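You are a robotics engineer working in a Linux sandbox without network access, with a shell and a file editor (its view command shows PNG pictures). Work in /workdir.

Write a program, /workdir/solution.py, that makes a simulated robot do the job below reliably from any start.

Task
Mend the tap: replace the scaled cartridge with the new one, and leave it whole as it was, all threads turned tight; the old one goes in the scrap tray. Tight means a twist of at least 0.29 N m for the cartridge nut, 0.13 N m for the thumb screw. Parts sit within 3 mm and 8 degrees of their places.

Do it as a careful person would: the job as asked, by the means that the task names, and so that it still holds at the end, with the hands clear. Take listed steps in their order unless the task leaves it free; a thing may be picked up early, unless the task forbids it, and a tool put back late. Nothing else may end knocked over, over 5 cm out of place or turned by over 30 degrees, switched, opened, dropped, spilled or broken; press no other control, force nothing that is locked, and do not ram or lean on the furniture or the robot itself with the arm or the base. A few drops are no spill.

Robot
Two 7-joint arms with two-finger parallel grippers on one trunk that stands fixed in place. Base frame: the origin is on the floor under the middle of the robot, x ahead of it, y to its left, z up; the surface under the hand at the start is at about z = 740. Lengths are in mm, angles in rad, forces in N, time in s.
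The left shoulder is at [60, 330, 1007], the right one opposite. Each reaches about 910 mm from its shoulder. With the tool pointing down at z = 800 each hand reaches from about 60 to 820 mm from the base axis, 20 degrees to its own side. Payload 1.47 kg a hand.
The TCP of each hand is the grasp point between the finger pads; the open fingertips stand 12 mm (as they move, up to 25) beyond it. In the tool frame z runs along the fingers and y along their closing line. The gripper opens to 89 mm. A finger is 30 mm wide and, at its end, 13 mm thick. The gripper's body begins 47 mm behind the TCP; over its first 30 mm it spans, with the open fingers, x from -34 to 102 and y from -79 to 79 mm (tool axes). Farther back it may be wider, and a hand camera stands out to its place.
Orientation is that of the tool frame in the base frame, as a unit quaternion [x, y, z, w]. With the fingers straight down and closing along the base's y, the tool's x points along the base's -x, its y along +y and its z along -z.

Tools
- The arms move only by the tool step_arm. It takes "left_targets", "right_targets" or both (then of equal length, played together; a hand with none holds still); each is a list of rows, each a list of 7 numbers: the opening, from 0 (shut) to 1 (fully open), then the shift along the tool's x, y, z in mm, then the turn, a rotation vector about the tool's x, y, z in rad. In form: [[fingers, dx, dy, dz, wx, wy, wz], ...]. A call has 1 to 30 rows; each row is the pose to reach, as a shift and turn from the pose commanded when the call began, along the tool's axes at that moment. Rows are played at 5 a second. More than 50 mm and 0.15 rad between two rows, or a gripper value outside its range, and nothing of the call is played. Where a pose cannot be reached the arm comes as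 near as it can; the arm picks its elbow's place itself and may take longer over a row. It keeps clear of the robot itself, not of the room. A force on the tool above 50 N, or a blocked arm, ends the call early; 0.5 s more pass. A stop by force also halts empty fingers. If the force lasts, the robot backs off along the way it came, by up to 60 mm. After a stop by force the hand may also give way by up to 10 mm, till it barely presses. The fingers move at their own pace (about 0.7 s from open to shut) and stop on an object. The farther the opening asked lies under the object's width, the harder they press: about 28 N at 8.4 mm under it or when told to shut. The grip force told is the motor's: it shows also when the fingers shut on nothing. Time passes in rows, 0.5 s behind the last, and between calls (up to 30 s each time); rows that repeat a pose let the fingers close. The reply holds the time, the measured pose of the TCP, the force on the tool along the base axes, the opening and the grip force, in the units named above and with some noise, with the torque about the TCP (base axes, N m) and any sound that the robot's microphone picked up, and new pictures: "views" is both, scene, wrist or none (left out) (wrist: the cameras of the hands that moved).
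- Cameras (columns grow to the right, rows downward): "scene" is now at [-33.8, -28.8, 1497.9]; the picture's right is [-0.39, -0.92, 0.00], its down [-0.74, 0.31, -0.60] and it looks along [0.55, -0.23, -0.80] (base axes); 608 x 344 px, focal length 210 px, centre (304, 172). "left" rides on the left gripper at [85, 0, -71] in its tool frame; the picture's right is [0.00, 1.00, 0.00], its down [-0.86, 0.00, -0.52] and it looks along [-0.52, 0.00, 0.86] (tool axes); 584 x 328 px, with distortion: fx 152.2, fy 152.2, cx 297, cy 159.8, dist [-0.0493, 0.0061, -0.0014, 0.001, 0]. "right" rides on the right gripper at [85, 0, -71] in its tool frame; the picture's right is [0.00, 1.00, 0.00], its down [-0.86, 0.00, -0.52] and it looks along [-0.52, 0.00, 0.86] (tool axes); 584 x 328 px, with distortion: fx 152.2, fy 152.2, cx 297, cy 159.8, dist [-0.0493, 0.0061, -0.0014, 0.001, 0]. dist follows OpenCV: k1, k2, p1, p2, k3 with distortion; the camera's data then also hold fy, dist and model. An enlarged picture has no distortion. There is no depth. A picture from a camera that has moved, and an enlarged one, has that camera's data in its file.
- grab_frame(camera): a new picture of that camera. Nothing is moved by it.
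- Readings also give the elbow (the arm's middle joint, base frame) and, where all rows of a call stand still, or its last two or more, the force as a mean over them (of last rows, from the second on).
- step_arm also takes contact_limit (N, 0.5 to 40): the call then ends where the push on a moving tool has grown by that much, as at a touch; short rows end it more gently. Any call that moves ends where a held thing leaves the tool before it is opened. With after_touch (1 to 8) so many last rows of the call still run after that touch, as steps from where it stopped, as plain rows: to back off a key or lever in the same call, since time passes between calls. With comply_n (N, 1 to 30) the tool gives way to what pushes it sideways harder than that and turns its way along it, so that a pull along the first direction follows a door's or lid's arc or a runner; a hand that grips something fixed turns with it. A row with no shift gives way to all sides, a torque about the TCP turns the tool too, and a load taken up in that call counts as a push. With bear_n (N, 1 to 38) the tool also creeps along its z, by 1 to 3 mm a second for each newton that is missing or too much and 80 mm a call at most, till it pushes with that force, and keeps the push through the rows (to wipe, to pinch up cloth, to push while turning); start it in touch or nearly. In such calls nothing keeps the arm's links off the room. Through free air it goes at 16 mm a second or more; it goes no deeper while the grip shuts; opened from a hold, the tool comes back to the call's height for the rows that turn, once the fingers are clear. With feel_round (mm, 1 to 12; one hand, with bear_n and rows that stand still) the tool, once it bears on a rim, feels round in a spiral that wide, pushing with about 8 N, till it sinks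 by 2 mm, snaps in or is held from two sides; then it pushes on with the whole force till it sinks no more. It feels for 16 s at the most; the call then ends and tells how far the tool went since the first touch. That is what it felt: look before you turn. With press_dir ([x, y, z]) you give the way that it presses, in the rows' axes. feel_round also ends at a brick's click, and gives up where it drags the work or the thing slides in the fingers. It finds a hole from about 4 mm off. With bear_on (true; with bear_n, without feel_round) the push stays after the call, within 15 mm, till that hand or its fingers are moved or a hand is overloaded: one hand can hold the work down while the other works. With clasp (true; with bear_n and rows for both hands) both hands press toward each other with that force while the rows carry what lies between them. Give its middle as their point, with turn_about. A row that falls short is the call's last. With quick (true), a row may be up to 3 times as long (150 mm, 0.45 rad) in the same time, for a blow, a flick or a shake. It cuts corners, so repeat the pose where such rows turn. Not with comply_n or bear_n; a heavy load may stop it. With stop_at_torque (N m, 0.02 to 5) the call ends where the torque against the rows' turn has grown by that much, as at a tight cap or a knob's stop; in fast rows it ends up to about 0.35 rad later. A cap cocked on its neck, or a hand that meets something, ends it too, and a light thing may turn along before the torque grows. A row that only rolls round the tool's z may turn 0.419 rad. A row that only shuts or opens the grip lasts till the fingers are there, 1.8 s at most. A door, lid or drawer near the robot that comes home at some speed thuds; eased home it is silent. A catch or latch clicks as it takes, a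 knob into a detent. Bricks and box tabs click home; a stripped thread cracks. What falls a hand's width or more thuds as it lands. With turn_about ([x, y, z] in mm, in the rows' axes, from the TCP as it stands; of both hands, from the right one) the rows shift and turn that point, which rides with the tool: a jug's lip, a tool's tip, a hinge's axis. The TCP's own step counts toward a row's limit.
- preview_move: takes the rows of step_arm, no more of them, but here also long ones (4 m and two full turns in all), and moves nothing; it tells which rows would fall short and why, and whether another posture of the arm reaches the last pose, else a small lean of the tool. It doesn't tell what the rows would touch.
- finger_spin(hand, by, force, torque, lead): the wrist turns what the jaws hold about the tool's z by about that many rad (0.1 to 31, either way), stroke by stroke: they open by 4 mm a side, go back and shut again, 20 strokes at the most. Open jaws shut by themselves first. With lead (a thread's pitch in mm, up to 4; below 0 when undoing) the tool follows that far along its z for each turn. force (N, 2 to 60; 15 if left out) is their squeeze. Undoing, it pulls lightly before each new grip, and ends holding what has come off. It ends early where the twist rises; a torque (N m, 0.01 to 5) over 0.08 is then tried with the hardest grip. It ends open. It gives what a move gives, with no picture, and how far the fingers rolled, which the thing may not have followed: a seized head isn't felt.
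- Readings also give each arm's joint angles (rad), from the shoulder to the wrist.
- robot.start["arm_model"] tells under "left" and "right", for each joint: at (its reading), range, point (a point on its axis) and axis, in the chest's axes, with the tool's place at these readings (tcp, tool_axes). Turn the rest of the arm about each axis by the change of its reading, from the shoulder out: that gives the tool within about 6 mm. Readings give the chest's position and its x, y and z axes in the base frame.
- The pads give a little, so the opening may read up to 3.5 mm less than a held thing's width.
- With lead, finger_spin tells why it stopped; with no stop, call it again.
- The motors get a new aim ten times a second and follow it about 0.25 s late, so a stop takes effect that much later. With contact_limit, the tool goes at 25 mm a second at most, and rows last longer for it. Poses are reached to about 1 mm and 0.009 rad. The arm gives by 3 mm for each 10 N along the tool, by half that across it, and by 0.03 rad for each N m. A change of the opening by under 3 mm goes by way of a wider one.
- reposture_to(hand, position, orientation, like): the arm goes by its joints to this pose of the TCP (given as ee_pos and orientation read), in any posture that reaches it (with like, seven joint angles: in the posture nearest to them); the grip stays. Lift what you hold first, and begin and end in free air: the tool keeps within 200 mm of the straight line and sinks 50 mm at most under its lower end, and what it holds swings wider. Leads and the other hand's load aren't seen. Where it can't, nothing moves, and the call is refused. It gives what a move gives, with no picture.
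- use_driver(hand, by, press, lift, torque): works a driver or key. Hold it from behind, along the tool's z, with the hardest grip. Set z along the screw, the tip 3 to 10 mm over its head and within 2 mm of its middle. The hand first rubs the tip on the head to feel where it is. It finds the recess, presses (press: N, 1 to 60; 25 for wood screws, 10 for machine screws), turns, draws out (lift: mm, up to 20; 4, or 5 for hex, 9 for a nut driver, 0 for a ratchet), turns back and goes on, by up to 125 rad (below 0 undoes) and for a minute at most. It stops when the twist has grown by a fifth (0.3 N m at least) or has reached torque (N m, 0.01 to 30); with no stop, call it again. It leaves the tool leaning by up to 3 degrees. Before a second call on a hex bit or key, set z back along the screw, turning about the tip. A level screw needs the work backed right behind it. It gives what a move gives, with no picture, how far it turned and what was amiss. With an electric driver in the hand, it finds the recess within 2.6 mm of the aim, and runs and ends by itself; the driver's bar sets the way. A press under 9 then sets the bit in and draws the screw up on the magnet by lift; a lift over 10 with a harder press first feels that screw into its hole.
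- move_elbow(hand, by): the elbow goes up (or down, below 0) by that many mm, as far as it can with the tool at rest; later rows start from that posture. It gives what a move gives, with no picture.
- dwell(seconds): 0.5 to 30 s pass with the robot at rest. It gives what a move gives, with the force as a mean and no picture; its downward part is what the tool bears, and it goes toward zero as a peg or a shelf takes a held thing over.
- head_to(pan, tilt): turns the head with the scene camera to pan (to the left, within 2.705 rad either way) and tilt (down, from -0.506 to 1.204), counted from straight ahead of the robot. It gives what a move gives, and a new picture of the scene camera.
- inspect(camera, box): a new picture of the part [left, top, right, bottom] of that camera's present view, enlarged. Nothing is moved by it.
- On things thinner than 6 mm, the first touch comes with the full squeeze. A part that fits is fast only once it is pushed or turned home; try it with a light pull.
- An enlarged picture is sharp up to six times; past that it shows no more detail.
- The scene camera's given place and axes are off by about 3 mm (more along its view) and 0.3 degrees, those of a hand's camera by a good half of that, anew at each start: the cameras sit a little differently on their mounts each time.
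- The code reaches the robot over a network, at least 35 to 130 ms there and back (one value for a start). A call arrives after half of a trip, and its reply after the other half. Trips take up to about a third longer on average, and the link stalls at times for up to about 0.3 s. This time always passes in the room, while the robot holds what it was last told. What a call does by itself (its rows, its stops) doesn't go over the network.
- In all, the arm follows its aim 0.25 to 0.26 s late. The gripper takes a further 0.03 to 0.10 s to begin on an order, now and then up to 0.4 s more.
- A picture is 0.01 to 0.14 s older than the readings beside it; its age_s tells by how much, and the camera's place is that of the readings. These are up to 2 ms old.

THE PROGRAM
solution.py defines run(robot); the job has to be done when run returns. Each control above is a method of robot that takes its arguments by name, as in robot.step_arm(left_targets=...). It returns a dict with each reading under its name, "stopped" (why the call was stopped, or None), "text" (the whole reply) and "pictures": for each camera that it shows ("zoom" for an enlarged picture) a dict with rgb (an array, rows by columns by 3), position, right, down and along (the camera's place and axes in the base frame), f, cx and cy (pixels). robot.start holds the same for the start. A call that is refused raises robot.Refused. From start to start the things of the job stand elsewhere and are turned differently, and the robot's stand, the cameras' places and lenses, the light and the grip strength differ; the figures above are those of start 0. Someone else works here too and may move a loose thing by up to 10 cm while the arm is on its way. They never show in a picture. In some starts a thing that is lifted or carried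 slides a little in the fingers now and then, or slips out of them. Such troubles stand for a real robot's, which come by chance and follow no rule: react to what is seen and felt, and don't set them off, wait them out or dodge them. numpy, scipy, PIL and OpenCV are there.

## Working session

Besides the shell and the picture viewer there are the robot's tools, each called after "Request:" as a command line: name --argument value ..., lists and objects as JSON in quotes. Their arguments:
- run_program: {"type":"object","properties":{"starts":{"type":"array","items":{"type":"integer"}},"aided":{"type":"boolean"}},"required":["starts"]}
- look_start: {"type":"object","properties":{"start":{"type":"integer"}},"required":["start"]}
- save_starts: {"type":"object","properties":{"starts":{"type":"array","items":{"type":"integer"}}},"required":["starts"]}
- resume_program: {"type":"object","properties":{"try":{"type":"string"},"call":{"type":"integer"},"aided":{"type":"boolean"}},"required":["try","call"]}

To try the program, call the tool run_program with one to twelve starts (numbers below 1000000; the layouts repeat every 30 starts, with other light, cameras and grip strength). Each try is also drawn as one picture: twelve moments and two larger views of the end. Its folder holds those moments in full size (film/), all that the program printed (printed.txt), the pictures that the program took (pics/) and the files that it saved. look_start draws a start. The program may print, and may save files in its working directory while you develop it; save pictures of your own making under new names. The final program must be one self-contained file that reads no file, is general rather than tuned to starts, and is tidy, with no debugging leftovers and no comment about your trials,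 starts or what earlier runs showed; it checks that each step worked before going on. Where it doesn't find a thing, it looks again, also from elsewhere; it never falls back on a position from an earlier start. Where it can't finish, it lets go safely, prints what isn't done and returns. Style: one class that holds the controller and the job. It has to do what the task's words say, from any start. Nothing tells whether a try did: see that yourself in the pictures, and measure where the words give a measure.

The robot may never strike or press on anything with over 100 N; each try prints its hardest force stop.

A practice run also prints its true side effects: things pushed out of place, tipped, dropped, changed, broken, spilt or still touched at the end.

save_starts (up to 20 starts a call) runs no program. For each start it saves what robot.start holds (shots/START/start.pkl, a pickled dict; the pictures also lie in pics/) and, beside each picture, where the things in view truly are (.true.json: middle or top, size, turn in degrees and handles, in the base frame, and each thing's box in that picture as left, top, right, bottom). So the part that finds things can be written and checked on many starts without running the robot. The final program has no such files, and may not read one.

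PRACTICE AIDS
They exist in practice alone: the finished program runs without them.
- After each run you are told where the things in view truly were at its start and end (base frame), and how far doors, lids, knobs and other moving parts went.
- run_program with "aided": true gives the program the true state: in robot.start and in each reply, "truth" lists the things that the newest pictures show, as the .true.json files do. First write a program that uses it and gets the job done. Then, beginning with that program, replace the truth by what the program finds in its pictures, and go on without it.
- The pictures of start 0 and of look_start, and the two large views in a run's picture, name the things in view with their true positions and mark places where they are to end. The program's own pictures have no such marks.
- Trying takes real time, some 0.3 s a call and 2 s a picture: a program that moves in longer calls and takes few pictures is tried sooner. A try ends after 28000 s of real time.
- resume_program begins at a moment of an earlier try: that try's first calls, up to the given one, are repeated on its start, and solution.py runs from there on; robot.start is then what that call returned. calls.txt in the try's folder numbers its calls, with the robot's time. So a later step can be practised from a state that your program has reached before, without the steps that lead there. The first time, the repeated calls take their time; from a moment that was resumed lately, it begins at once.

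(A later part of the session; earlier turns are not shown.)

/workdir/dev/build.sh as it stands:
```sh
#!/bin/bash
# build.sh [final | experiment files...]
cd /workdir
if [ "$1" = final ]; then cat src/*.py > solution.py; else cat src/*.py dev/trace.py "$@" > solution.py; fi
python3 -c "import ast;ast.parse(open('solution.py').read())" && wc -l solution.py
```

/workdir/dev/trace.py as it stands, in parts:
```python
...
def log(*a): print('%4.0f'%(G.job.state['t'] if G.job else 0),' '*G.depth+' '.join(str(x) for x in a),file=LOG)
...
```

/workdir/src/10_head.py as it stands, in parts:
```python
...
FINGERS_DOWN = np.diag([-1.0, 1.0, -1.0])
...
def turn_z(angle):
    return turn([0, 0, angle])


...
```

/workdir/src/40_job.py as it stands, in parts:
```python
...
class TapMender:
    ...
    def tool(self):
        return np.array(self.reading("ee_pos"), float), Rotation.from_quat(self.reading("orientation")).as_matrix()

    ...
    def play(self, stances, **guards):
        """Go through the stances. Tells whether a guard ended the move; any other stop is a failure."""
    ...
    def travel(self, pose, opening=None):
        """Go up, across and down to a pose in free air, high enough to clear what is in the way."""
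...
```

```bash
cd /workdir && cut -c1-200 runs/016_start0/log.txt | sed -n 141,330p
```

```text
 213   . 1 l [547.4 -99.7 910.2] t0.00 y-0.73 j-2.76 F [-0.4, -0.7, 0.8] Mz -0.01 w 33.4 0.0   
 214   . 1 l [ 547.2 -100.5  909.4] t0.01 y-0.73 j-2.76 F [-0.2, 0.1, 0.4] Mz -0.01 w 33.4 0.2   
 215   . 1 l [546.8 -99.  909.3] t0.00 y-0.73 j-2.76 F [0.6, 0.2, -0.7] Mz -0.01 w 33.4 0.1   
 216   . 1 l [ 547.3 -101.2  909. ] t0.00 y-0.73 j-2.76 F [0.0, -0.6, -0.7] Mz 0.01 w 33.4 0.0   
 217   . 1 l [ 547.8 -100.7  909.1] t0.01 y-0.73 j-2.76 F [2.0, 1.4, 0.1] Mz 0.04 w 21.6 28.1   
 221   . 16 l [ 547.2 -100.8  909.9] t0.01 y4.83 j2.49 F [-0.8, -1.1, -7.3] Mz -0.02 w 21.6 27.8   
 222   . 1 l [ 547.2 -100.8  909.9] t0.00 y4.83 j2.49 F [-3.1, 2.0, -3.8] Mz 0.03 w 21.6 27.8   
 224   . 1 l [ 547.3 -100.8  910. ] t0.00 y4.83 j2.49 F [0.2, -0.3, 0.0] Mz 0.0 w 31.6 0.1   
 227   . 14 l [ 547.  -100.6  909.2] t0.00 y-0.46 j-2.51 F [0.0, 0.9, 0.1] Mz 0.0 w 31.6 0.0   
 228   . 1 l [ 546.8 -100.8  910.1] t0.00 y-0.45 j-2.50 F [-0.1, 0.2, -0.6] Mz 0.01 w 31.6 0.1   
 229   . 1 l [548.3 -99.9 910. ] t0.00 y-0.45 j-2.50 F [0.8, -0.4, 0.5] Mz -0.04 w 31.6 0.2   
 230   . 1 l [547.3 -99.5 909.9] t0.00 y-0.46 j-2.51 F [-0.7, 0.3, 0.6] Mz 0.0 w 31.6 0.1   
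 231   . 1 l [547.1 -99.8 909.9] t0.00 y-0.46 j-2.51 F [-0.8, -1.6, -0.6] Mz 0.04 w 22.2 27.8   
 235   . 15 l [547.  -99.7 910.5] t0.00 y4.85 j2.50 F [0.2, -2.2, -3.8] Mz 0.02 w 22.2 28.3   
 235   . 1 l [547.  -99.7 910.5] t0.00 y4.85 j2.50 F [-1.0, -1.6, -0.3] Mz 0.03 w 22.2 27.9   
 236   . 1 l [547.5 -98.8 910.7] t0.00 y4.85 j2.50 F [0.8, -0.2, 0.2] Mz -0.01 w 32.5 0.0   
 240   . 14 l [547.9 -98.9 910.8] t0.00 y-0.46 j-2.51 F [-0.2, 0.8, 0.1] Mz 0.01 w 32.5 0.2   
 240   . 1 l [ 547.1 -100.   910.8] t0.01 y-0.45 j-2.49 F [-0.3, -0.3, 0.4] Mz -0.01 w 32.5 0.0   
 242   . 1 l [547.2 -99.7 910.7] t0.01 y-0.44 j-2.49 F [0.2, 0.4, 1.1] Mz 0.01 w 21.7 27.8   
 245   . 15 l [547.2 -99.8 911.3] t0.00 y4.85 j2.49 F [0.8, -1.0, -5.5] Mz 0.04 w 21.7 28.4   
 246   . 1 l [547.2 -99.8 911.3] t0.00 y4.85 j2.49 F [-1.6, 1.1, 0.3] Mz 0.03 w 21.7 27.7   
 247   . 1 l [ 547.1 -100.1  911.8] t0.00 y4.85 j2.49 F [-0.4, -0.3, -0.4] Mz 0.05 w 31.5 0.0   
 250   . 14 l [546.3 -99.8 910.4] t0.01 y-0.45 j-2.49 F [-0.2, -0.6, 0.7] Mz 0.01 w 31.5 0.1   
 251   . 1 l [ 546.8 -100.4  911.6] t0.00 y-0.44 j-2.48 F [-0.1, 0.4, -0.3] Mz 0.01 w 31.5 0.0   
 252   . 1 l [547.9 -99.6 911.8] t0.00 y-0.45 j-2.50 F [-0.6, -0.8, 0.3] Mz 0.03 w 31.5 0.1   
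 253   . 1 l [ 547.6 -100.   911.7] t0.00 y-0.45 j-2.49 F [-0.8, -1.4, 0.2] Mz -0.04 w 21.9 27.5   
 257   . 15 l [ 547.2 -100.4  912.5] t0.00 y4.85 j2.50 F [-1.0, -2.2, -5.5] Mz 0.01 w 21.9 27.6   
 258   . 1 l [ 547.2 -100.4  912.5] t0.00 y4.85 j2.50 F [-1.7, -1.4, 0.0] Mz 0.01 w 21.9 27.6   
 258   . 1 l [547.5 -99.7 912.5] t0.00 y4.84 j2.50 F [0.2, 0.2, -0.2] Mz -0.02 w 32.5 0.0   
 262   . 14 l [547.8 -99.4 912.3] t0.00 y-0.46 j-2.51 F [0.2, -0.3, -0.4] Mz 0.05 w 32.5 0.1   
 263   . 1 l [547.7 -99.9 912.3] t0.00 y-0.46 j-2.51 F [-0.4, -1.3, -0.1] Mz -0.01 w 21.8 27.9   
 267   . 15 l [547.7 -99.8 915.9] t0.00 y4.86 j2.50 F [-2.3, -2.3, -0.6] Mz 0.0 w 21.8 27.7   
 268   . 3 l [547.3 -99.8 918. ] t0.00 y4.86 j2.50 F [-0.8, -3.1, -1.2] Mz 0.0 w 21.8 28.1   
 268  > lift l
 269   . 3 l [548.1 -98.5 934. ] t0.00 y4.86 j2.50 F [0.8, 0.3, -0.2] Mz 0.0 w 21.8 27.7 {'contact_limit': 35}  
 269  > park l
 269   > park_screw l
 273    . 16 l [476.3  72.3 826.7] t0.00 y5.19 j2.63 F [-0.5, 0.1, -0.7] Mz 0.0 w 21.8 28.4   
 273    > find_socket l v43
 273     spot socket [v43] 1 [([476.8  72.3 754.1] ln0.00 x-0.00 z-0.15) 0.59]  0.4s
 273    < find_socket True 
 273    > in_hand l
 273     spot screw [v44] 1 [([476.5  72.5 786. ] ln0.01 x2.51 z-0.84) 0.83] ERR[ 0.6 -0.6 -0.5] tilt 0/0 dyaw -149 age 0 0.4s
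 273     spot screw [v44] 9 [([476.7  72.2 785.6] ln0.01 x2.50 z-0.83) 0.85] ERR[ 0.8 -0.9 -0.9] tilt 0/0 dyaw -149 age 0 0.8s
 273    < in_hand 0.83 ([ 0.   0.4 40.7] ln3.13 x-0.46 z3.13)ERR[ 0.6 -0.6 -0.5] tilt 0/0 dyaw -149 age 0
 273    > lower_into l ([476.3  72.4 796.8] ln3.13 x2.04 z-1.09) 13 3
 276     . 3 l [477.2  72.  813.2] t0.01 y5.19 j2.63 F [-0.1, 0.6, -0.7] Mz 0.01 w 21.8 27.4 {'contact_limit': 3}  
 277     . 1 l [475.7  72.6 812.1] t0.01 y5.19 j2.62 F [0.3, 0.8, -0.1] Mz 0.01 w 21.8 27.9   
 278     . 1 l [477.   73.2 812.3] t0.01 y5.19 j2.62 F [0.2, 0.9, -0.2] Mz -0.04 w 21.8 27.3   
 278     . 1 l [475.8  72.5 812. ] t0.01 y5.19 j2.63 F [-0.7, -0.2, -0.5] Mz -0.02 w 21.8 28.6   
 279     . 1 l [475.8  72.4 812. ] t0.01 y5.19 j2.63 F [0.5, 0.2, -0.5] Mz -0.02 w 21.8 27.9   
 281     . 7 l [476.8  72.3 796.8] t0.01 y5.19 j2.65 F [0.2, -0.6, 0.1] Mz -0.04 w 21.8 27.2 {'contact_limit': 3} stopped in row 7 (left hand): the force on the tool changed by as much as was asked; t
 281    < lower_into 0.05 
 281    > let_go l
 282     . 1 l [477.   72.8 796.8] t0.01 y5.19 j2.65 F [-0.7, 0.5, -0.4] Mz 0.01 w 21.8 27.9   
 283     . 1 l [476.8  72.9 796.9] t0.01 y5.18 j2.64 F [0.9, 0.1, -0.3] Mz -0.02 w 35.7 0.1   
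 284     . 1 l [477.5  72.8 814.2] t0.01 y5.18 j2.63 F [0.3, 0.3, 0.6] Mz 0.0 w 35.7 0.1   
 284  > locate l screw
 284   > examine l screw ([476.8  72.3 756.1] ln0.00 x0.00 z0.00) True
 285    . 3 l [477.4  72.6 824. ] t0.01 y5.18 j2.63 F [-0.1, -0.7, 0.7] Mz 0.01 w 88.8 0.0   
 285    spot screw [v45] 1 [([477.2  72.9 756. ] ln0.00 x0.00 z2.99) 0.81] ERR[ 0.2 -0.1 -0.5] tilt 0/0 dyaw 67 age 0 0.5s
 285   < examine ([477.2  72.9 756. ] ln0.00 x0.00 z2.99) ERR[ 0.2 -0.1 -0.5] tilt 0/0 dyaw 67 age 0
 285  < locate ([477.2  72.9 756. ] ln0.00 x0.00 z2.99) ERR[ 0.2 -0.1 -0.5] tilt 0/0 dyaw 67 age 0
 285 > take_off l lever
 285  > locate l lever
 285   > examine l lever ([547.2 -99.7 865.1] ln0.00 x-3.14 z-1.41) True
 292    . 26 l [ 545.6 -100.8  924.7] t0.00 y0.00 j-2.25 F [0.0, -0.3, 0.1] Mz 0.03 w 88.8 0.2   
 292    spot lever [v46] 3 [([ 546.8 -100.1  865.6] ln0.02 x3.14 z2.78) 0.54] ERR[-0.4  0.   1.4] tilt 1/3 dyaw 0 age 0 0.6s
 292   < examine ([ 546.8 -100.1  865.6] ln0.02 x3.14 z2.78) ERR[-0.4  0.   1.4] tilt 1/3 dyaw 0 age 0
 292  < locate ([ 546.8 -100.1  865.6] ln0.02 x3.14 z2.78) ERR[-0.4  0.   1.4] tilt 1/3 dyaw 0 age 0
 292  > pick_up l lever ([ 546.8 -100.1  865.6] ln0.02 x3.14 z2.78)
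 294   . 3 l [ 544.8 -100.1  914.7] t0.03 y-0.01 j-2.24 F [-0.4, 0.0, 0.2] Mz -0.03 w 55.0 0.1   
 294   . 1 l [546.2 -99.6 915.1] t0.02 y-0.01 j-2.25 F [0.0, 0.4, -0.2] Mz -0.02 w 55.0 0.0   
 296   . 5 l [545.5 -99.4 893.3] t0.02 y0.00 j-2.23 F [0.1, 0.9, 0.3] Mz -0.02 w 55.0 0.1 {'contact_limit': 5}  
 297   . 1 l [546.2 -99.8 892.7] t0.02 y0.00 j-2.23 F [-0.4, 0.5, 0.3] Mz -0.01 w 55.0 0.2   
 299   . 1 l [546.4 -99.6 892.8] t0.02 y-0.01 j-2.24 F [-0.3, -0.8, -0.4] Mz -0.01 w 38.8 27.5   
 299  > lift l
 300   . 5 l [ 545.2 -100.9  918.4] t0.02 y-0.01 j-2.25 F [0.7, -0.1, -0.6] Mz -0.02 w 38.8 27.7 {'contact_limit': 35}  
 300  > park l
 304   . 14 l [ 397.8 -143.7  851. ] t0.00 y0.33 j-1.66 F [0.3, 0.6, -1.1] Mz -0.01 w 38.8 27.2   
 304   > is_bare l [[ 397.2 -184.7  740.1]
 [ 382.2 -179.7  740.1]
 [ 387.2 -179.7  740.1]
 [ 392.2 -179.7  740.1]
 [ 397.2 -179.7  740.1]
 [ 402.2 -179.7  740.1]
 [ 407.2 -179.7  740.1]
 [ 412.2 -179.7  740.1]
 [ 372.2 -174.7  740.1]
 [ 377.2 -174.7  740.1]
 [ 382.2 -174.7  740.1]
 [ 387.2 -174.7  740.1]
 [ 392.2 -174.7  740.1]
 [ 397.2 -174.7  740.1]
 [ 402.2 -174.7  740.1]
 [ 407.2 -174.7  740.1]
 [ 412.2 -174.7  740.1]
 [ 417.2 -174.7  740.1]
 [ 422.2 -174.7  740.1]
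 [ 367.2 -169.7  740.1]
 [ 372.2 -169.7  740.1]
 [ 377.2 -169.7  740.1]
 [ 382.2 -169.7  740.1]
 [ 387.2 -169.7  740.1]
 [ 392.2 -169.7  740.1]
 [ 397.2 -169.7  740.1]
 [ 402.2 -169.7  740.1]
 [ 407.2 -169.7  740.1]
 [ 412.2 -169.7  740.1]
 [ 417.2 -169.7  740.1]
 [ 422.2 -169.7  740.1]
 [ 427.2 -169.7  740.1]
 [ 367.2 -164.7  740.1]
 [ 372.2 -164.7  740.1]
 [ 377.2 -164.7  740.1]
 [ 382.2 -164.7  740.1]
 [ 387.2 -164.7  740.1]
 [ 392.2 -164.7  740.1]
 [ 397.2 -164.7  740.1]
 [ 402.2 -164.7  740.1]
 [ 407.2 -164.7  740.1]
 [ 412.2 -164.7  740.1]
 [ 417.2 -164.7  740.1]
 [ 422.2 -164.7  740.1]
 [ 427.2 -164.7  740.1]
 [ 362.2 -159.7  740.1]
 [ 367.2 -159.7  740.1]
 [ 372.2 -159.7  740.1]
 [ 377.2 -159.7  740.1]
 [ 382.2 -159.7  740.1]
 [ 387.2 -159.7  740.1]
 [ 392.2 -159.7  740.1]
 [ 397.2 -159.7  740.1]
 [ 402.2 -159.7  740.1]
 [ 407.2 -159.7  740.1]
 [ 412.2 -159.7  740.1]
 [ 417.2 -159.7  740.1]
 [ 422.2 -159.7  740.1]
 [ 427.2 -159.7  740.1]
 [ 432.2 -159.7  740.1]
 [ 362.2 -154.7  740.1]
 [ 367.2 -154.7  740.1]
 [ 372.2 -154.7  740.1]
 [ 377.2 -154.7  740.1]
 [ 382.2 -154.7  740.1]
 [ 387.2 -154.7  740.1]
 [ 392.2 -154.7  740.1]
 [ 397.2 -154.7  740.1]
 [ 402.2 -154.7  740.1]
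 [ 407.2 -154.7  740.1]
 [ 412.2 -154.7  740.1]
 [ 417.2 -154.7  740.1]
 [ 422.2 -154.7  740.1]
 [ 427.2 -154.7  740.1]
 [ 432.2 -154.7  740.1]
 [ 362.2 -149.7  740.1]
 [ 367.2 -149.7  740.1]
 [ 372.2 -149.7  740.1]
 [ 377.2 -149.7  740.1]
 [ 382.2 -149.7  740.1]
 [ 387.2 -149.7  740.1]
 [ 392.2 -149.7  740.1]
 [ 397.2 -149.7  740.1]
 [ 402.2 -149.7  740.1]
 [ 407.2 -149.7  740.1]
 [ 412.2 -149.7  740.1]
 [ 417.2 -149.7  740.1]
 [ 422.2 -149.7  740.1]
 [ 427.2 -149.7  740.1]
 [ 432.2 -149.7  740.1]
 [ 357.2 -144.7  740.1]
 [ 362.2 -144.7  740.1]
 [ 367.2 -144.7  740.1]
 [ 372.2 -144.7  740.1]
 [ 377.2 -144.7  740.1]
 [ 382.2 -144.7  740.1]
 [ 387.2 -144.7  740.1]
 [ 392.2 -144.7  740.1]
 [ 397.2 -144.7  740.1]
 [ 402.2 -144.7  740.1]
 [ 407.2 -144.7  740.1]
 [ 412.2 -144.7  740.1]
 [ 417.2 -144.7  740.1]
 [ 422.2 -144.7  740.1]
 [ 427.2 -144.7  740.1]
 [ 432.2 -144.7  740.1]
 [ 437.2 -144.7  740.1]
 [ 362.2 -139.7  740.1]
 [ 367.2 -139.7  740.1]
 [ 372.2 -139.7  740.1]
```

View /workdir/runs/016_start0/v001.png

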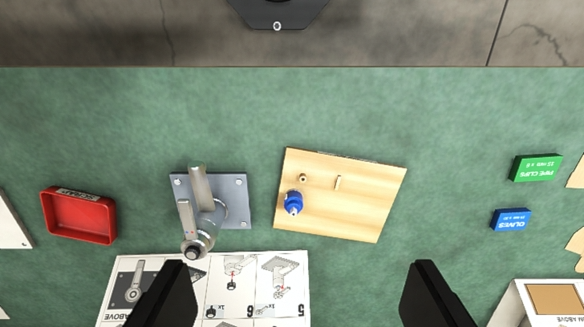

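```bash
cd /workdir && grep -v '^ \[' runs/016_start0/log.txt | cut -c1-200 | awk '$1>=304' | grep -v "^ *[0-9]* *\. 1 " | sed -n 1,150p
```

```text
 304   . 14 l [ 397.8 -143.7  851. ] t0.00 y0.33 j-1.66 F [0.3, 0.6, -1.1] Mz -0.01 w 38.8 27.2   
 304   > is_bare l [[ 397.2 -184.7  740.1]
 304   < is_bare True 
 304   > set_down l [ 397.2 -144.7  740.1] 0.33 0.00
 306    . 6 l [ 399.  -143.1  789.3] t0.01 y0.33 j-1.65 F [-0.7, -0.6, -0.8] Mz -0.02 w 38.8 27.6   
 306    > in_hand l
 306     spot lever [v48] 1 [([ 398.9 -143.1  762.2] ln0.01 x-2.81 z-1.92) 0.69] ERR[-0.3 -0.4  1.6] tilt 0/2 dyaw 0 age 0 0.4s
 306     spot lever [v48] 9 [([ 398.8 -143.1  762.3] ln0.01 x-2.81 z-1.92) 0.69] ERR[-0.3 -0.4  1.6] tilt 0/2 dyaw 0 age 0 1.1s
 306    < in_hand 0.69 ([ 0.1 -0.2 27.1] ln3.14 x-0.00 z-0.01)ERR[-0.3 -0.4  1.6] tilt 0/2 dyaw 0 age 0
 309    . 2 l [ 397.4 -143.7  778. ] t0.01 y0.33 j-1.64 F [0.3, 0.6, -0.7] Mz 0.0 w 38.8 28.1 {'contact_limit': 4}  
 311    . 7 l [ 398.3 -143.6  768. ] t0.00 y0.33 j-1.63 F [-0.3, 0.2, -0.6] Mz 0.03 w 38.8 28.1 {'contact_limit': 2.5} stopped in row 5 (left hand): the force on the tool changed by as much as was ask
 311    > let_go l
 314     . 2 l [ 398.5 -142.5  790.8] t0.01 y0.33 j-1.65 F [0.4, -0.8, 1.0] Mz -0.02 w 53.1 0.1   
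 314  > locate l lever
 314   > examine l lever ([ 398.1 -144.4  742.3] ln0.10 x-2.81 z-2.77) True
 315    . 3 l [ 397.  -144.2  803.6] t0.00 y0.33 j-1.65 F [0.2, -0.4, 0.5] Mz -0.01 w 88.7 0.0   
 315    spot lever [v49] 3 [([ 399.2 -143.2  741.8] ln0.09 x-2.80 z-2.83) 0.60] ERR[0.5 0.2 0.3] tilt 5/6 dyaw 0 age 0 0.6s
 315   < examine ([ 399.2 -143.2  741.8] ln0.09 x-2.80 z-2.83) ERR[0.5 0.2 0.3] tilt 5/6 dyaw 0 age 0
 315  < locate ([ 399.2 -143.2  741.8] ln0.09 x-2.80 z-2.83) ERR[0.5 0.2 0.3] tilt 5/6 dyaw 0 age 0
 315 > take_off l dome
 315  > locate l dome
 315   > examine l dome ([547.2 -99.7 828.1] ln0.00 x-3.14 z-1.41) True
 319    . 12 l [547.6 -99.5 903.6] t0.00 y0.33 j-1.93 F [0.0, 0.3, -0.8] Mz -0.03 w 88.7 0.0   
 319    spot dome [v50] 1 [([546.9 -99.4 828.1] ln0.00 x-3.14 z0.32) 0.46] ERR[0.  0.7 0.1] tilt 0/0 dyaw 0 age 0 0.6s
 319   < examine ([546.9 -99.4 828.1] ln0.00 x-3.14 z0.32) ERR[0.  0.7 0.1] tilt 0/0 dyaw 0 age 0
 319  < locate ([546.9 -99.4 828.1] ln0.00 x-3.14 z0.32) ERR[0.  0.7 0.1] tilt 0/0 dyaw 0 age 0
 319  > pick_up l dome ([546.9 -99.4 828.1] ln0.00 x-3.14 z0.32)
 321   . 3 l [548.  -99.6 894.6] t0.00 y0.33 j-1.93 F [0.3, -0.5, -0.1] Mz -0.02 w 66.1 0.0   
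 324   . 8 l [546.7 -99.6 860.4] t0.01 y0.33 j-1.92 F [0.2, 0.0, 0.4] Mz -0.02 w 66.1 0.1 {'contact_limit': 5}  
 326  > lift l
 328   . 6 l [546.4 -98.2 893. ] t0.01 y0.33 j-1.93 F [0.1, -0.6, 0.0] Mz -0.02 w 50.2 27.2 {'contact_limit': 35}  {'heard': 'pop'}
 328  > park l
 333   . 18 l [397.1 -55.2 855.3] t0.01 y-0.30 j-2.41 F [0.9, -0.2, 0.4] Mz -0.01 w 50.2 27.6   
 333   > is_bare l [[397.2 -94.7 740.1]
 333   < is_bare True 
 333   > set_down l [397.2 -54.7 740.1] -0.31 0.00
 335    . 6 l [397.8 -54.6 793.3] t0.01 y-0.30 j-2.34 F [-1.5, -0.4, -1.1] Mz -0.01 w 50.2 27.3   
 335    > in_hand l
 335     spot dome [v52] 1 [([398.5 -54.9 761.5] ln0.01 x2.51 z2.39) 0.66] ERR[0.4 0.2 0.5] tilt 0/0 dyaw 0 age 0 0.4s
 335     spot dome [v52] 9 [([398.6 -54.8 761.3] ln0.01 x2.51 z2.74) 0.67] ERR[0.5 0.2 0.3] tilt 0/0 dyaw 0 age 0 1.0s
 335    < in_hand 0.66 ([-0.6  0.1 31.8] ln3.14 x0.33 z-0.71)ERR[0.4 0.2 0.5] tilt 0/0 dyaw 0 age 0
 339    . 7 l [397.4 -55.7 771.6] t0.01 y-0.30 j-2.33 F [-0.1, -0.7, 0.9] Mz -0.01 w 50.2 27.7 {'contact_limit': 2.5} stopped in row 6 (left hand): the force on the tool changed by as much as was aske
 339    > let_go l
 342     . 4 l [397.3 -55.7 807.3] t0.01 y-0.31 j-2.37 F [-0.4, 0.1, -0.2] Mz -0.02 w 63.9 0.1   
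 342  > locate l dome
 342   > examine l dome ([397.3 -54.8 740.3] ln0.01 x2.51 z2.39) True
 343    . 3 l [397.4 -55.6 818.2] t0.01 y-0.31 j-2.39 F [-0.1, 0.0, 0.2] Mz -0.01 w 88.9 0.1   
 343    spot dome [v53] 1 [([397.8 -55.4 740.2] ln0.00 x2.51 z0.65) 0.57] ERR[-0.2  0.6  0.2] tilt 0/0 dyaw 1 age 0 0.5s
 343   < examine ([397.8 -55.4 740.2] ln0.00 x2.51 z0.65) ERR[-0.2  0.6  0.2] tilt 0/0 dyaw 1 age 0
 343  < locate ([397.8 -55.4 740.2] ln0.00 x2.51 z0.65) ERR[-0.2  0.6  0.2] tilt 0/0 dyaw 1 age 0
 343 > take_off l nut
 343  > locate l nut
 343   > examine l nut ([547.2 -99.7 832.1] ln0.00 x-3.14 z-1.41) True
 347    . 11 l [546.8 -99.8 896.8] t0.01 y-0.31 j-2.54 F [-0.3, 0.6, -0.5] Mz -0.04 w 88.9 0.1   
 347    spot nut [v54] 1 [([547.3 -99.7 832.1] ln0.01 x-3.14 z0.14) 0.71] ERR[0.4 0.3 0.1] tilt 0/0 dyaw 0 age 0 0.4s
 347   < examine ([547.3 -99.7 832.1] ln0.01 x-3.14 z0.14) ERR[0.4 0.3 0.1] tilt 0/0 dyaw 0 age 0
 347  < locate ([547.3 -99.7 832.1] ln0.01 x-3.14 z0.14) ERR[0.4 0.3 0.1] tilt 0/0 dyaw 0 age 0
 347  > unscrew l nut -0.05
 349   . 4 l [546.7 -99.7 887. ] t0.01 y0.02 j-2.23 F [-0.3, 0.3, -1.0] Mz 0.01 w 56.9 0.1   
 351   . 6 l [546.9 -99.1 859.8] t0.01 y0.02 j-2.22 F [-0.1, -0.2, 0.4] Mz 0.0 w 56.9 0.0 {'contact_limit': 5}  
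 352   . 3 l [546.7 -99.5 860.3] t0.01 y-0.57 j-2.76 F [-0.7, -0.7, -0.6] Mz -0.01 w 56.9 0.1   
 358   . 16 l [ 546.9 -100.   860.8] t0.01 y5.00 j2.40 F [-0.1, -3.3, -5.2] Mz -0.04 w 45.6 27.9   
 364   . 14 l [ 547.  -100.1  860.6] t0.01 y-0.21 j-2.43 F [-0.6, -0.4, 0.1] Mz -0.03 w 54.7 0.2   
 369   . 15 l [ 547.2 -100.1  862. ] t0.00 y5.02 j2.43 F [-0.9, -2.2, -5.2] Mz -0.05 w 45.7 27.9   
 374   . 14 l [547.8 -99.4 862.1] t0.00 y-0.21 j-2.42 F [-0.4, -0.6, 0.3] Mz -0.03 w 54.7 0.1   
 379   . 15 l [ 547.3 -100.5  863. ] t0.00 y5.01 j2.42 F [-0.5, -2.7, -5.9] Mz 0.0 w 44.7 28.1   
 384   . 14 l [548.9 -99.9 863.2] t0.00 y-0.21 j-2.43 F [0.9, -1.1, -0.6] Mz -0.01 w 55.0 0.0   
 392   . 15 l [547.1 -99.6 866.1] t0.01 y5.02 j2.43 F [0.0, 0.4, 0.3] Mz -0.05 w 45.2 27.4   
 393   . 3 l [546.7 -99.1 869.2] t0.00 y5.01 j2.43 F [-0.7, -0.1, -0.6] Mz -0.01 w 45.2 28.0   
 393  > lift l
 395   . 5 l [546.3 -99.  898.5] t0.01 y5.01 j2.44 F [-0.1, 0.0, -0.7] Mz 0.0 w 45.2 27.3 {'contact_limit': 35}  
 395  > park l
 398   . 15 l [ 441.4 -233.   851.6] t0.00 y4.76 j2.47 F [-0.2, -0.2, -1.0] Mz 0.04 w 45.2 27.9   
 398   > is_bare l [[ 442.2 -274.7  740.1]
 398   < is_bare True 
 398   > set_down l [ 442.2 -234.7  740.1] 4.77 0.00
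 401    . 6 l [ 441.9 -233.1  789.8] t0.00 y4.76 j2.46 F [-0.7, 0.1, -0.7] Mz 0.0 w 45.2 27.9   
 401    > in_hand l
 401     spot nut [v56] 1 [([ 442.3 -233.9  761.7] ln0.01 x1.85 z-1.66) 0.82] ERR[ 0.3  0.  -0.3] tilt 0/0 dyaw 163 age 0 0.3s
 401     spot nut [v56] 9 [([ 442.3 -234.3  761.3] ln0.01 x1.85 z-1.71) 0.84] ERR[ 0.3 -0.4 -0.7] tilt 0/0 dyaw 163 age 0 0.9s
 401    < in_hand 0.82 ([-0.7  0.3 28.1] ln3.13 x-0.22 z-3.13)ERR[ 0.3  0.  -0.3] tilt 0/0 dyaw 163 age 0
 405    . 7 l [ 441.8 -232.6  768.3] t0.02 y4.76 j2.45 F [0.4, 0.6, 0.1] Mz -0.03 w 45.2 27.0 {'contact_limit': 2.5} stopped in row 6 (left hand): the force on the tool changed by as much as was asked
 405    > let_go l
 408     . 4 l [ 441.9 -230.8  793.8] t0.02 y4.76 j2.46 F [0.0, 0.2, -0.4] Mz 0.0 w 58.7 0.0   
 408  > locate l nut
 408   > examine l nut ([ 442.3 -234.7  740.2] ln0.01 x1.85 z3.12) True
 409    . 3 l [ 442.4 -234.5  804.6] t0.00 y4.76 j2.47 F [-0.1, 0.6, 0.4] Mz 0.01 w 88.9 0.1   
 409    spot nut [v57] 1 [([ 442.6 -232.6  739.9] ln0.01 x1.85 z-2.08) 0.45] ERR[ 0.6 -0.7 -0.1] tilt 0/0 dyaw 163 age 0 0.6s
 409   < examine ([ 442.6 -232.6  739.9] ln0.01 x1.85 z-2.08) ERR[ 0.6 -0.7 -0.1] tilt 0/0 dyaw 163 age 0
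 409  < locate ([ 442.6 -232.6  739.9] ln0.01 x1.85 z-2.08) ERR[ 0.6 -0.7 -0.1] tilt 0/0 dyaw 163 age 0
 409 > scrap_old l
 409  > find_tray l
 418   . 30 l [ 334.4  415.5 1097.6] t0.00 y1.05 j-1.72 F [-0.1, 0.5, 0.2] Mz 0.01 w 88.9 0.1   
 420   . 3 l [ 328.7  439.1 1102.8] t0.00 y0.95 j-1.83 F [-0.1, -0.1, 0.3] Mz 0.03 w 88.9 0.0   
 422   . 8 r [ 415.9 -329.8 1121.4] t0.00 y-0.60 j-2.48 F [-0.5, 0.3, -0.5] Mz 0.04 w 88.6 0.0   
 422   spot tray [v58] 32 [([ 577.1 -368.9  710.1] ln0.00 x1.31 z3.12) 0.61] ERR[ 15.1  -5.9 -29.9] tilt 0/0 dyaw -90 age 0 0.9s
 422   spot tray [v58] 32 [([ 577.2 -307.8  710.1] ln0.00 x1.36 z-0.57) 0.17] ERR[ 15.2  55.2 -29.9] tilt 0/0 dyaw -87 age 0 0.8s
 422   spot tray [v58] 32 [([ 610.9 -301.4  710.1] ln0.00 x0.82 z-1.09) 0.10] ERR[ 48.9  61.6 -29.9] tilt 0/0 dyaw -118 age 0 0.8s
 422  > locate r old
 422   > examine r old ([547.2 -99.7 815.1] ln0.00 x-3.14 z-1.41) True
 428    . 16 r [ 547.4 -100.8  924.7] t0.01 y-0.60 j-2.08 F [-0.1, 0.0, -0.8] Mz 0.0 w 88.6 0.1   
 428    spot old [v59] 1 [([546.9 -99.  815.1] ln0.00 x-3.10 z-2.22) 0.50] ERR[-0.7  0.8  0.1] tilt 0/0 dyaw 2 age 0 0.6s
 428   < examine ([546.9 -99.  815.1] ln0.00 x-3.10 z-2.22) ERR[-0.7  0.8  0.1] tilt 0/0 dyaw 2 age 0
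 428  < locate ([546.9 -99.  815.1] ln0.00 x-3.10 z-2.22) ERR[-0.7  0.8  0.1] tilt 0/0 dyaw 2 age 0
 428  > pick_up r old ([546.9 -99.  815.1] ln0.00 x-3.10 z-2.22)
 430   . 3 r [ 546.3 -100.3  916.5] t0.01 y-0.60 j-2.08 F [-1.0, -0.4, 0.3] Mz 0.03 w 49.7 0.1   
 434   . 10 r [547.9 -99.4 866.1] t0.00 y-0.60 j-2.07 F [0.4, 0.6, -0.1] Mz -0.03 w 49.7 0.1 {'contact_limit': 5}  
 435  > lift r
 437   . 6 r [547.1 -99.  899.6] t0.01 y-0.60 j-2.07 F [-0.1, -0.3, -0.1] Mz -0.02 w 34.8 28.0 {'contact_limit': 35}  
 437 ! scrap_old RuntimeError('the scrap tray is out of reach')
 437 > make_safe r
 437  > lift r
 438   . 3 r [ 547.8 -100.7  915.1] t0.01 y-0.60 j-2.08 F [-0.4, -0.3, -0.3] Mz 0.0 w 34.8 28.2 {'contact_limit': 35}  
 438  > park r
 441   . 12 r [ 548.9 -235.   874.4] t0.00 y-0.72 j-2.23 F [-0.6, 0.4, -1.2] Mz 0.02 w 34.8 28.1   
 441   > is_bare r [[ 547.2 -274.7  740.1]
 441   < is_bare True 
 441   > set_down r [ 547.2 -234.7  740.1] -0.72 0.00
 443    . 6 r [ 548.7 -235.   811.1] t0.00 y-0.72 j-2.23 F [0.6, 0.5, 0.2] Mz -0.01 w 34.8 28.3   
 443    > in_hand r
 443     spot old [v61] 1 [([ 547.6 -234.   760.1] ln0.02 x3.07 z2.62) 0.42] ERR[-1.4  1.4  1.1] tilt 0/0 dyaw 2 age 0 0.4s
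 443     spot old [v61] 9 [([ 545.5 -232.1  757.2] ln0.10 x3.07 z-0.73) 0.47] ERR[-0.6  0.9 -1.8] tilt 5/0 dyaw 2 age 0 1.0s
 443    < in_hand 0.42 ([ 1.4 -0.2 51. ] ln3.12 x-0.65 z0.02)ERR[-1.4  1.4  1.1] tilt 0/0 dyaw 2 age 0
 446    . 2 r [ 549.5 -235.3  802.2] t0.02 y-0.72 j-2.25 F [0.3, -0.6, -1.3] Mz 0.01 w 34.8 27.6 {'contact_limit': 4}  
 447    . 7 r [ 550.1 -235.4  792.6] t0.02 y-0.72 j-2.25 F [-0.3, 0.2, 1.1] Mz 0.01 w 34.8 27.8 {'contact_limit': 2.5} stopped in row 5 (right hand): the force on the tool changed by as much as was as
 447    > let_go r
 451     . 5 r [ 551.9 -235.9  841.8] t0.02 y-0.72 j-2.25 F [-0.4, 0.4, -0.1] Mz -0.03 w 48.6 0.0   
 453  . 5 r [ 551.4 -235.8  882.1] t0.02 y-0.72 j-2.25 F [0.7, -0.3, 0.5] Mz -0.02 w 62.7 0.0   
 453 > scrap_old r
 453  > find_tray r
 457   . 15 r [ 418.2 -329.9 1119.9] t0.01 y-0.60 j-2.52 F [1.1, 0.4, 0.1] Mz 0.03 w 89.0 0.0   
 457   spot tray [v62] 32 [([ 576.7 -369.4  710.1] ln0.00 x1.30 z3.10) 0.61] ERR[ 14.7  -6.4 -29.9] tilt 0/0 dyaw -90 age 0 0.8s
 457   spot tray [v62] 32 [([ 571.7 -310.8  710.1] ln0.00 x1.49 z-0.24) 0.10] ERR[  9.7  52.2 -29.9] tilt 0/0 dyaw -79 age 0 0.8s
 457   spot tray [v62] 32 [([ 611.1 -300.8  710.1] ln0.00 x0.82 z-1.02) 0.09] ERR[ 49.1  62.2 -29.9] tilt 0/0 dyaw -117 age 0 0.8s
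 457  > locate r old
 457   > examine r old ([ 547.4 -234.6  739.7] ln0.01 x3.07 z-2.47) True
 463    . 16 r [ 546.3 -235.1  848.8] t0.00 y-0.60 j-2.34 F [-0.2, -0.2, -1.2] Mz -0.01 w 89.0 0.1   
 463    spot old [v63] 1 [([ 551.  -233.4  739.7] ln0.01 x3.06 z-2.61) 0.42] ERR[ 0.4  0.6 -0.3] tilt 0/0 dyaw 2 age 0 0.6s
 463   < examine ([ 551.  -233.4  739.7] ln0.01 x3.06 z-2.61) ERR[ 0.4  0.6 -0.3] tilt 0/0 dyaw 2 age 0
 463  < locate ([ 551.  -233.4  739.7] ln0.01 x3.06 z-2.61) ERR[ 0.4  0.6 -0.3] tilt 0/0 dyaw 2 age 0
 463  > pick_up r old ([ 551.  -233.4  739.7] ln0.01 x3.06 z-2.61)
 465   . 3 r [ 550.6 -233.3  838.7] t0.00 y-0.60 j-2.33 F [0.2, -0.7, -0.1] Mz -0.02 w 49.7 0.1   
 468   . 10 r [ 552.2 -232.   793.5] t0.00 y-0.60 j-2.32 F [0.6, -0.5, 0.1] Mz 0.01 w 49.7 0.0 {'contact_limit': 5}  
 469  > lift r
 470   . 3 r [ 552.  -232.1  807.8] t0.00 y-0.60 j-2.33 F [0.1, 0.9, -0.7] Mz 0.01 w 34.6 28.4 {'contact_limit': 35}  
 470 ! scrap_old RuntimeError('the scrap tray is out of reach')
 470 > make_safe r
 470  > lift r
 472   . 3 r [ 551.5 -232.5  823.5] t0.00 y-0.60 j-2.33 F [-0.3, -0.4, -0.8] Mz -0.02 w 34.6 28.0 {'contact_limit': 35}  
 472  > park r
```

```bash
cd /workdir && cat > dev/e1.py <<'EOF'
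def experiment(job):
    job.hand='left'
    job.travel((np.array([500.,150,950]),turn_z(1.5)@FINGERS_DOWN))
    for size,n in ((0.001,1),(0.05,1),(0.3,1),(0.3,3),(2,1),(2,3)):
        out=[]
        for i in range(12):
            s=size*(1 if i%2 else -1)
            r=job.robot.step_arm(left_targets=[[1,0,0,s,0,0,0]]*n,views='none')
            out.append(r['left_ee_pos'])
        out=np.array(out); log(size,n,'\n',out.T)
    out=[]
    for i in range(12):
        r=job.robot.step_arm(left_targets=[[1,0,0,0.3*(1 if i%2 else -1),0,0,0]],views='none',contact_limit=5); out.append(r['left_ee_pos'])
        r=job.robot.dwell(seconds=0.5); out.append(r['left_ee_pos'])
    log('cl+dwell','\n',np.array(out).T)
EOF
dev/build.sh dev/e1.py
```

```text
1553 solution.py
```

Request:
run_program --starts '[0]' --aided true

```text
start 0: the program ran to its end; ended at 93 s after 97 calls; force stops 0; side effects: none; picture: runs/017_start0/film.png
truly, at the start (base frame, mm): new cartridge middle [517.0, 55.0, 787.0], turned -41.0 degrees; tap lever middle [513.0, -100.0, 873.0], turned -90.0 degrees; cover dome middle [547.0, -100.0, 846.0], turned -90.0 degrees; thumb screw middle [547.0, -100.0, 881.0], turned -90.0 degrees; scrap top [562.0, -363.0, 744.0], turned -105.0 degrees; scrap tray middle [562.0, -363.0, 755.0], turned -105.0 degrees; mixer tap middle [512.0, -100.0, 790.0], turned -90.0 degrees
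truly, at the end (base frame, mm): new cartridge middle [517.0, 55.0, 787.0], turned -41.0 degrees; tap lever middle [513.0, -100.0, 873.0], turned -90.0 degrees; cover dome middle [547.0, -100.0, 846.0], turned -90.0 degrees; thumb screw middle [547.0, -100.0, 881.0], turned -90.0 degrees; scrap top [562.0, -363.0, 744.0], turned -105.0 degrees; tap kit board middle [527.0, 136.0, 754.0], turned -100.0 degrees; mixer tap middle [512.0, -100.0, 790.0], turned -90.0 degrees; tap leaflet middle [758.0, -121.0, 873.0], turned -88.0 degrees; clip pack middle [462.0, 490.0, 749.0], turned -86.0 degrees; olive pack middle [572.0, 490.0, 749.0], turned -86.0 degrees; scrap tray middle [562.0, -363.0, 755.0], turned -105.0 degrees
t 5 cpu 0 pics 0
```

```bash
cd /workdir && cat runs/017_start0/log.txt | cut -c1-220
```

```text
   5 . 20 l [500.7 148.6 949.3] t0.00 y1.50 j-1.25 F [-0.7, -1.1, 0.3] Mz -0.03 w 88.7 0.1   
   5 0.001 1 
 [[500.7 500.7 500.8 500.7 500.7 500.7 500.7 500.7 500.7 500.7 500.7 500.7]
 [148.6 148.6 148.6 148.6 148.6 148.6 148.6 148.6 148.6 148.6 148.6 148.6]
 [949.5 949.5 949.5 949.5 949.5 949.5 949.5 949.5 949.5 949.5 949.5 949.5]]
   5 0.05 1 
 [[500.7 501.1 501.1 501.1 501.  501.  501.  500.2 500.6 500.6 500.6 500.6]
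 [148.6 149.7 149.5 149.5 149.5 149.5 149.5 150.  149.8 149.8 149.8 149.8]
 [949.5 949.5 950.6 950.6 950.6 950.6 950.6 950.6 950.5 950.5 950.5 950.5]]
   5 0.3 1 
 [[500.6 500.6 500.6 500.6 500.6 500.6 500.5 500.5 500.5 500.5 500.4 500.4]
 [149.8 149.8 149.8 149.8 149.8 149.8 149.7 149.7 149.7 149.7 149.7 149.9]
 [950.5 950.5 950.5 950.5 950.5 949.3 950.3 950.2 950.2 950.2 951.4 950.4]]
   5 0.3 3 
 [[500.4 500.4 500.4 499.5 499.5 499.5 499.5 499.5 500.3 500.2 500.2 500.5]
 [149.9 149.9 149.9 150.1 150.1 150.3 150.3 150.3 149.9 149.9 149.9 149.9]
 [950.5 950.5 950.5 950.3 950.3 949.2 949.3 949.2 950.4 950.4 950.4 949.4]]
   5 2 1 
 [[499.3 500.2 500.2 500.2 500.1 500.5 500.4 500.5 500.2 500.3 500.2 500.2]
 [150.3 149.7 149.9 149.9 149.9 150.9 150.9 150.9 149.6 149.7 150.  149.7]
 [951.5 949.4 951.9 949.7 951.8 950.6 951.7 949.6 951.9 949.1 952.7 950.2]]
   5 2 3 
 [[500.3 500.4 500.6 500.4 500.6 500.5 500.5 500.6 500.6 500.7 500.7 500.1]
 [149.6 149.6 149.7 149.7 149.5 149.8 149.6 149.8 149.7 149.4 149.5 149.6]
 [951.5 948.9 951.2 949.  951.7 949.7 951.8 949.6 951.6 949.5 951.5 949.8]]
   5 cl+dwell 
 [[500.1 500.1 500.1 500.1 500.2 500.2 500.1 500.1 500.1 500.1 500.1 500.1 500.1 500.1 500.1 500.1 500.1 500.1 500.1 500.1 499.6 499.6 500.2 500.1]
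 [149.6 149.6 149.6 149.6 149.8 149.8 149.9 149.9 149.9 149.9 149.9 149.9 149.9 149.9 149.9 149.9 149.9 149.9 149.9 149.9 148.8 148.9 149.9 149.8]
 [949.8 949.8 949.8 949.8 950.6 950.6 949.6 949.7 949.7 949.7 949.7 949.7 949.7 949.7 949.7 949.7 949.7 949.7 949.7 949.7 950.7 950.6 950.6 950.6]]
```

```bash
cd /workdir && cat > dev/e1.py <<'EOF'
def experiment(job):
    job.hand='left'
    rng=np.random.default_rng(0)
    res={}
    for i in range(10):
        P=(np.array([450.+rng.uniform(0,120),rng.uniform(-50,200),960]),turn_z(rng.uniform(0.5,4))@FINGERS_DOWN)
        job.travel(P); res.setdefault('travel',[]).append(job.tool()[0]-P[0])
        aim=job.aims['left'].copy()
        for nm,d in (('z3',[0,0,3,0,0,0]),('xyz2',[2,2,2,0,0,0]),('xyz2t',[2,2,2,0.01,0.01,0.02]),('roll',[0,0,0,0,0,0.1]),('xyz5',[5,5,5,0,0,0]),('x2',[2,0,0,0,0,0])):
            job.play([aim+d,aim]); res.setdefault(nm,[]).append(job.tool()[0]-P[0])
        for k in range(3):
            job.play([aim+[0,0,-3*(k+1),0,0,0]]); res.setdefault('down%d'%k,[]).append(job.tool()[0]-P[0]+[0,0,3*(k+1)])
    for k,v in res.items(): v=np.array(v); log(k,'rms xy %.2f'%np.sqrt((v[:,:2]**2).sum(1).mean()),'\n',v.T)
EOF
dev/build.sh dev/e1.py
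```

```text
1551 solution.py
```

Request:
run_program --starts '[0,3]' --aided true

```text
start 0: the program ran to its end; ended at 114 s after 100 calls; force stops 0; side effects: none; picture: runs/018_start0/film.png
truly, at the start (base frame, mm): new cartridge middle [517.0, 55.0, 787.0], turned -41.0 degrees; tap lever middle [513.0, -100.0, 873.0], turned -90.0 degrees; cover dome middle [547.0, -100.0, 846.0], turned -90.0 degrees; thumb screw middle [547.0, -100.0, 881.0], turned -90.0 degrees; scrap top [562.0, -363.0, 744.0], turned -105.0 degrees; scrap tray middle [562.0, -363.0, 755.0], turned -105.0 degrees; mixer tap middle [512.0, -100.0, 790.0], turned -90.0 degrees
truly, at the end (base frame, mm): new cartridge middle [517.0, 55.0, 787.0], turned -41.0 degrees; tap lever middle [513.0, -100.0, 873.0], turned -90.0 degrees; cover dome middle [547.0, -100.0, 846.0], turned -90.0 degrees; thumb screw middle [547.0, -100.0, 881.0], turned -90.0 degrees; scrap top [562.0, -363.0, 744.0], turned -105.0 degrees; tap kit board middle [527.0, 136.0, 754.0], turned -100.0 degrees; mixer tap middle [512.0, -100.0, 790.0], turned -90.0 degrees; tap leaflet middle [758.0, -121.0, 873.0], turned -88.0 degrees; olive pack middle [572.0, 490.0, 749.0], turned -86.0 degrees; clip pack middle [462.0, 490.0, 749.0], turned -86.0 degrees; scrap tray middle [562.0, -363.0, 755.0], turned -105.0 degrees
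t 114 cpu 0 pics 0

start 3: the program ran to its end; ended at 116 s after 100 calls; force stops 0; side effects: none; picture: runs/018_start3/film.png
truly, at the start (base frame, mm): new cartridge middle [602.0, 245.0, 787.0], turned 38.0 degrees; tap lever middle [563.0, 0.0, 873.0], turned -90.0 degrees; cover dome middle [597.0, 0.0, 846.0], turned -90.0 degrees; thumb screw middle [597.0, 0.0, 881.0], turned -90.0 degrees; scrap top [664.0, -164.0, 744.0], turned -97.0 degrees; mixer tap middle [562.0, 0.0, 790.0], turned -90.0 degrees; scrap tray middle [664.0, -164.0, 755.0], turned -97.0 degrees; tap kit board middle [521.0, 268.0, 754.0], turned -112.0 degrees
truly, at the end (base frame, mm): new cartridge middle [602.0, 245.0, 787.0], turned 38.0 degrees; tap lever middle [563.0, 0.0, 873.0], turned -90.0 degrees; cover dome middle [597.0, 0.0, 846.0], turned -90.0 degrees; thumb screw middle [597.0, 0.0, 881.0], turned -90.0 degrees; scrap top [664.0, -164.0, 744.0], turned -97.0 degrees; mixer tap middle [562.0, 0.0, 790.0], turned -90.0 degrees; tap kit board middle [521.0, 268.0, 754.0], turned -112.0 degrees; tap leaflet middle [837.0, 7.0, 873.0], turned -91.0 degrees; scrap tray middle [664.0, -164.0, 755.0], turned -97.0 degrees
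t 116 cpu 0 pics 0
```

```bash
cd /workdir && cat runs/018_start0/log.txt | grep -v ' \. ' | cut -c1-220;  cat runs/018_start3/log.txt | grep -v ' \. ' | grep rms
```

```text
 114 travel rms xy 0.77 
 [[-0.2 -0.6 -0.1  0.1 -0.5  0.6  0.5 -0.4  0.3  0.6]
 [-0.4 -0.8 -0.5 -1.2 -0.4 -0.1 -1.   0.6 -0.   0.1]
 [-0.4 -0.9 -0.3  0.6 -0.2  0.7 -0.4 -0.4  0.3  0.5]]
 114 z3 rms xy 0.71 
 [[-0.2 -0.4 -0.4  0.5 -0.4 -0.7  0.3 -0.5 -0.  -0.1]
 [-0.5 -0.9 -0.4 -0.2 -0.2 -0.6 -0.8  0.6 -0.8  0.2]
 [ 0.  -0.8 -0.2  0.   0.3 -0.3  0.  -0.4 -0.3  0.2]]
 114 xyz2 rms xy 0.64 
 [[-0.3  0.2  0.1 -0.   0.5  0.1  0.6 -0.  -0.7 -0. ]
 [-0.5 -0.1 -0.2 -0.3 -0.3  0.5 -1.   0.7  0.1  0.6]
 [ 0.5 -0.6 -0.2  0.4 -0.3  0.1 -0.7  0.2  0.  -0.2]]
 114 xyz2t rms xy 0.68 
 [[ 0.2  0.3  0.   0.1 -0.3  1.1 -0.4 -0.1 -0.6  0.1]
 [-0.1 -0.9 -0.2 -0.6 -0.6  0.  -0.6  0.3 -0.7 -0.3]
 [-0.1 -0.2  0.5  0.3 -0.9  0.1  0.1 -0.2 -0.1  0.3]]
 114 roll rms xy 0.68 
 [[ 0.4  0.3  0.  -0.   0.6  1.1  0.6 -0.   0.2  0.3]
 [-0.  -0.8  0.  -0.5  0.1  0.1 -1.   0.4 -0.3 -0.3]
 [ 0.1  0.6  0.5  0.1  0.2  0.1 -0.1 -0.1  0.   0.1]]
 114 xyz5 rms xy 0.83 
 [[ 0.7  0.   0.4  0.3  1.   0.9 -0.3 -0.3 -0.6  0.1]
 [ 0.3  0.5 -0.6  0.2  0.7  0.4 -0.9 -0.5 -0.   1.2]
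 [-0.3  0.7  0.4  2.   1.2 -0.3 -0.5  0.5  0.8  0. ]]
 114 x2 rms xy 0.68 
 [[ 0.9  0.3  0.9  0.3  1.1  0.  -0.3  0.4 -0.1  0.2]
 [ 0.1  0.3  0.1  0.2  0.   0.7 -0.4  0.3 -0.5 -0.5]
 [-0.5  0.4  0.3 -0.1  0.4 -0.1  0.  -0.7  0.9 -0.3]]
 114 down0 rms xy 0.59 
 [[ 0.2  0.5  0.3  0.2  0.3  1.1 -0.3  0.4  0.2  0.6]
 [ 0.4  0.1 -0.8 -0.3 -0.4  0.2  0.2  0.  -0.1 -0.2]
 [-0.6  0.   0.   0.3  0.1 -0.4  0.  -0.6  0.2 -0.5]]
 114 down1 rms xy 0.55 
 [[ 0.9  0.8  0.5  0.1  0.2  0.5  0.   0.7  0.3  0.2]
 [ 0.1  0.1  0.3  0.  -0.3  0.3  0.2  0.1 -0.  -0.3]
 [-0.9  0.1  0.   0.  -0.4 -0.2 -0.5  0.  -0.1  0.3]]
 114 down2 rms xy 0.71 
 [[ 1.   0.8  0.4 -0.7 -0.8  0.2 -0.2  0.4 -0.   0.5]
 [-0.1 -0.   0.5  0.3  0.2 -0.8  0.2  0.4 -0.2 -0.5]
 [-0.9  0.8  0.  -0.6 -0.9  0.8 -0.7 -0.6 -1.  -0.3]]
 116 travel rms xy 0.57 
 116 z3 rms xy 0.56 
 116 xyz2 rms xy 0.56 
 116 xyz2t rms xy 0.50 
 116 roll rms xy 0.49 
 116 xyz5 rms xy 0.56 
 116 x2 rms xy 0.45 
 116 down0 rms xy 0.61 
 116 down1 rms xy 0.52 
 116 down2 rms xy 0.53 
```

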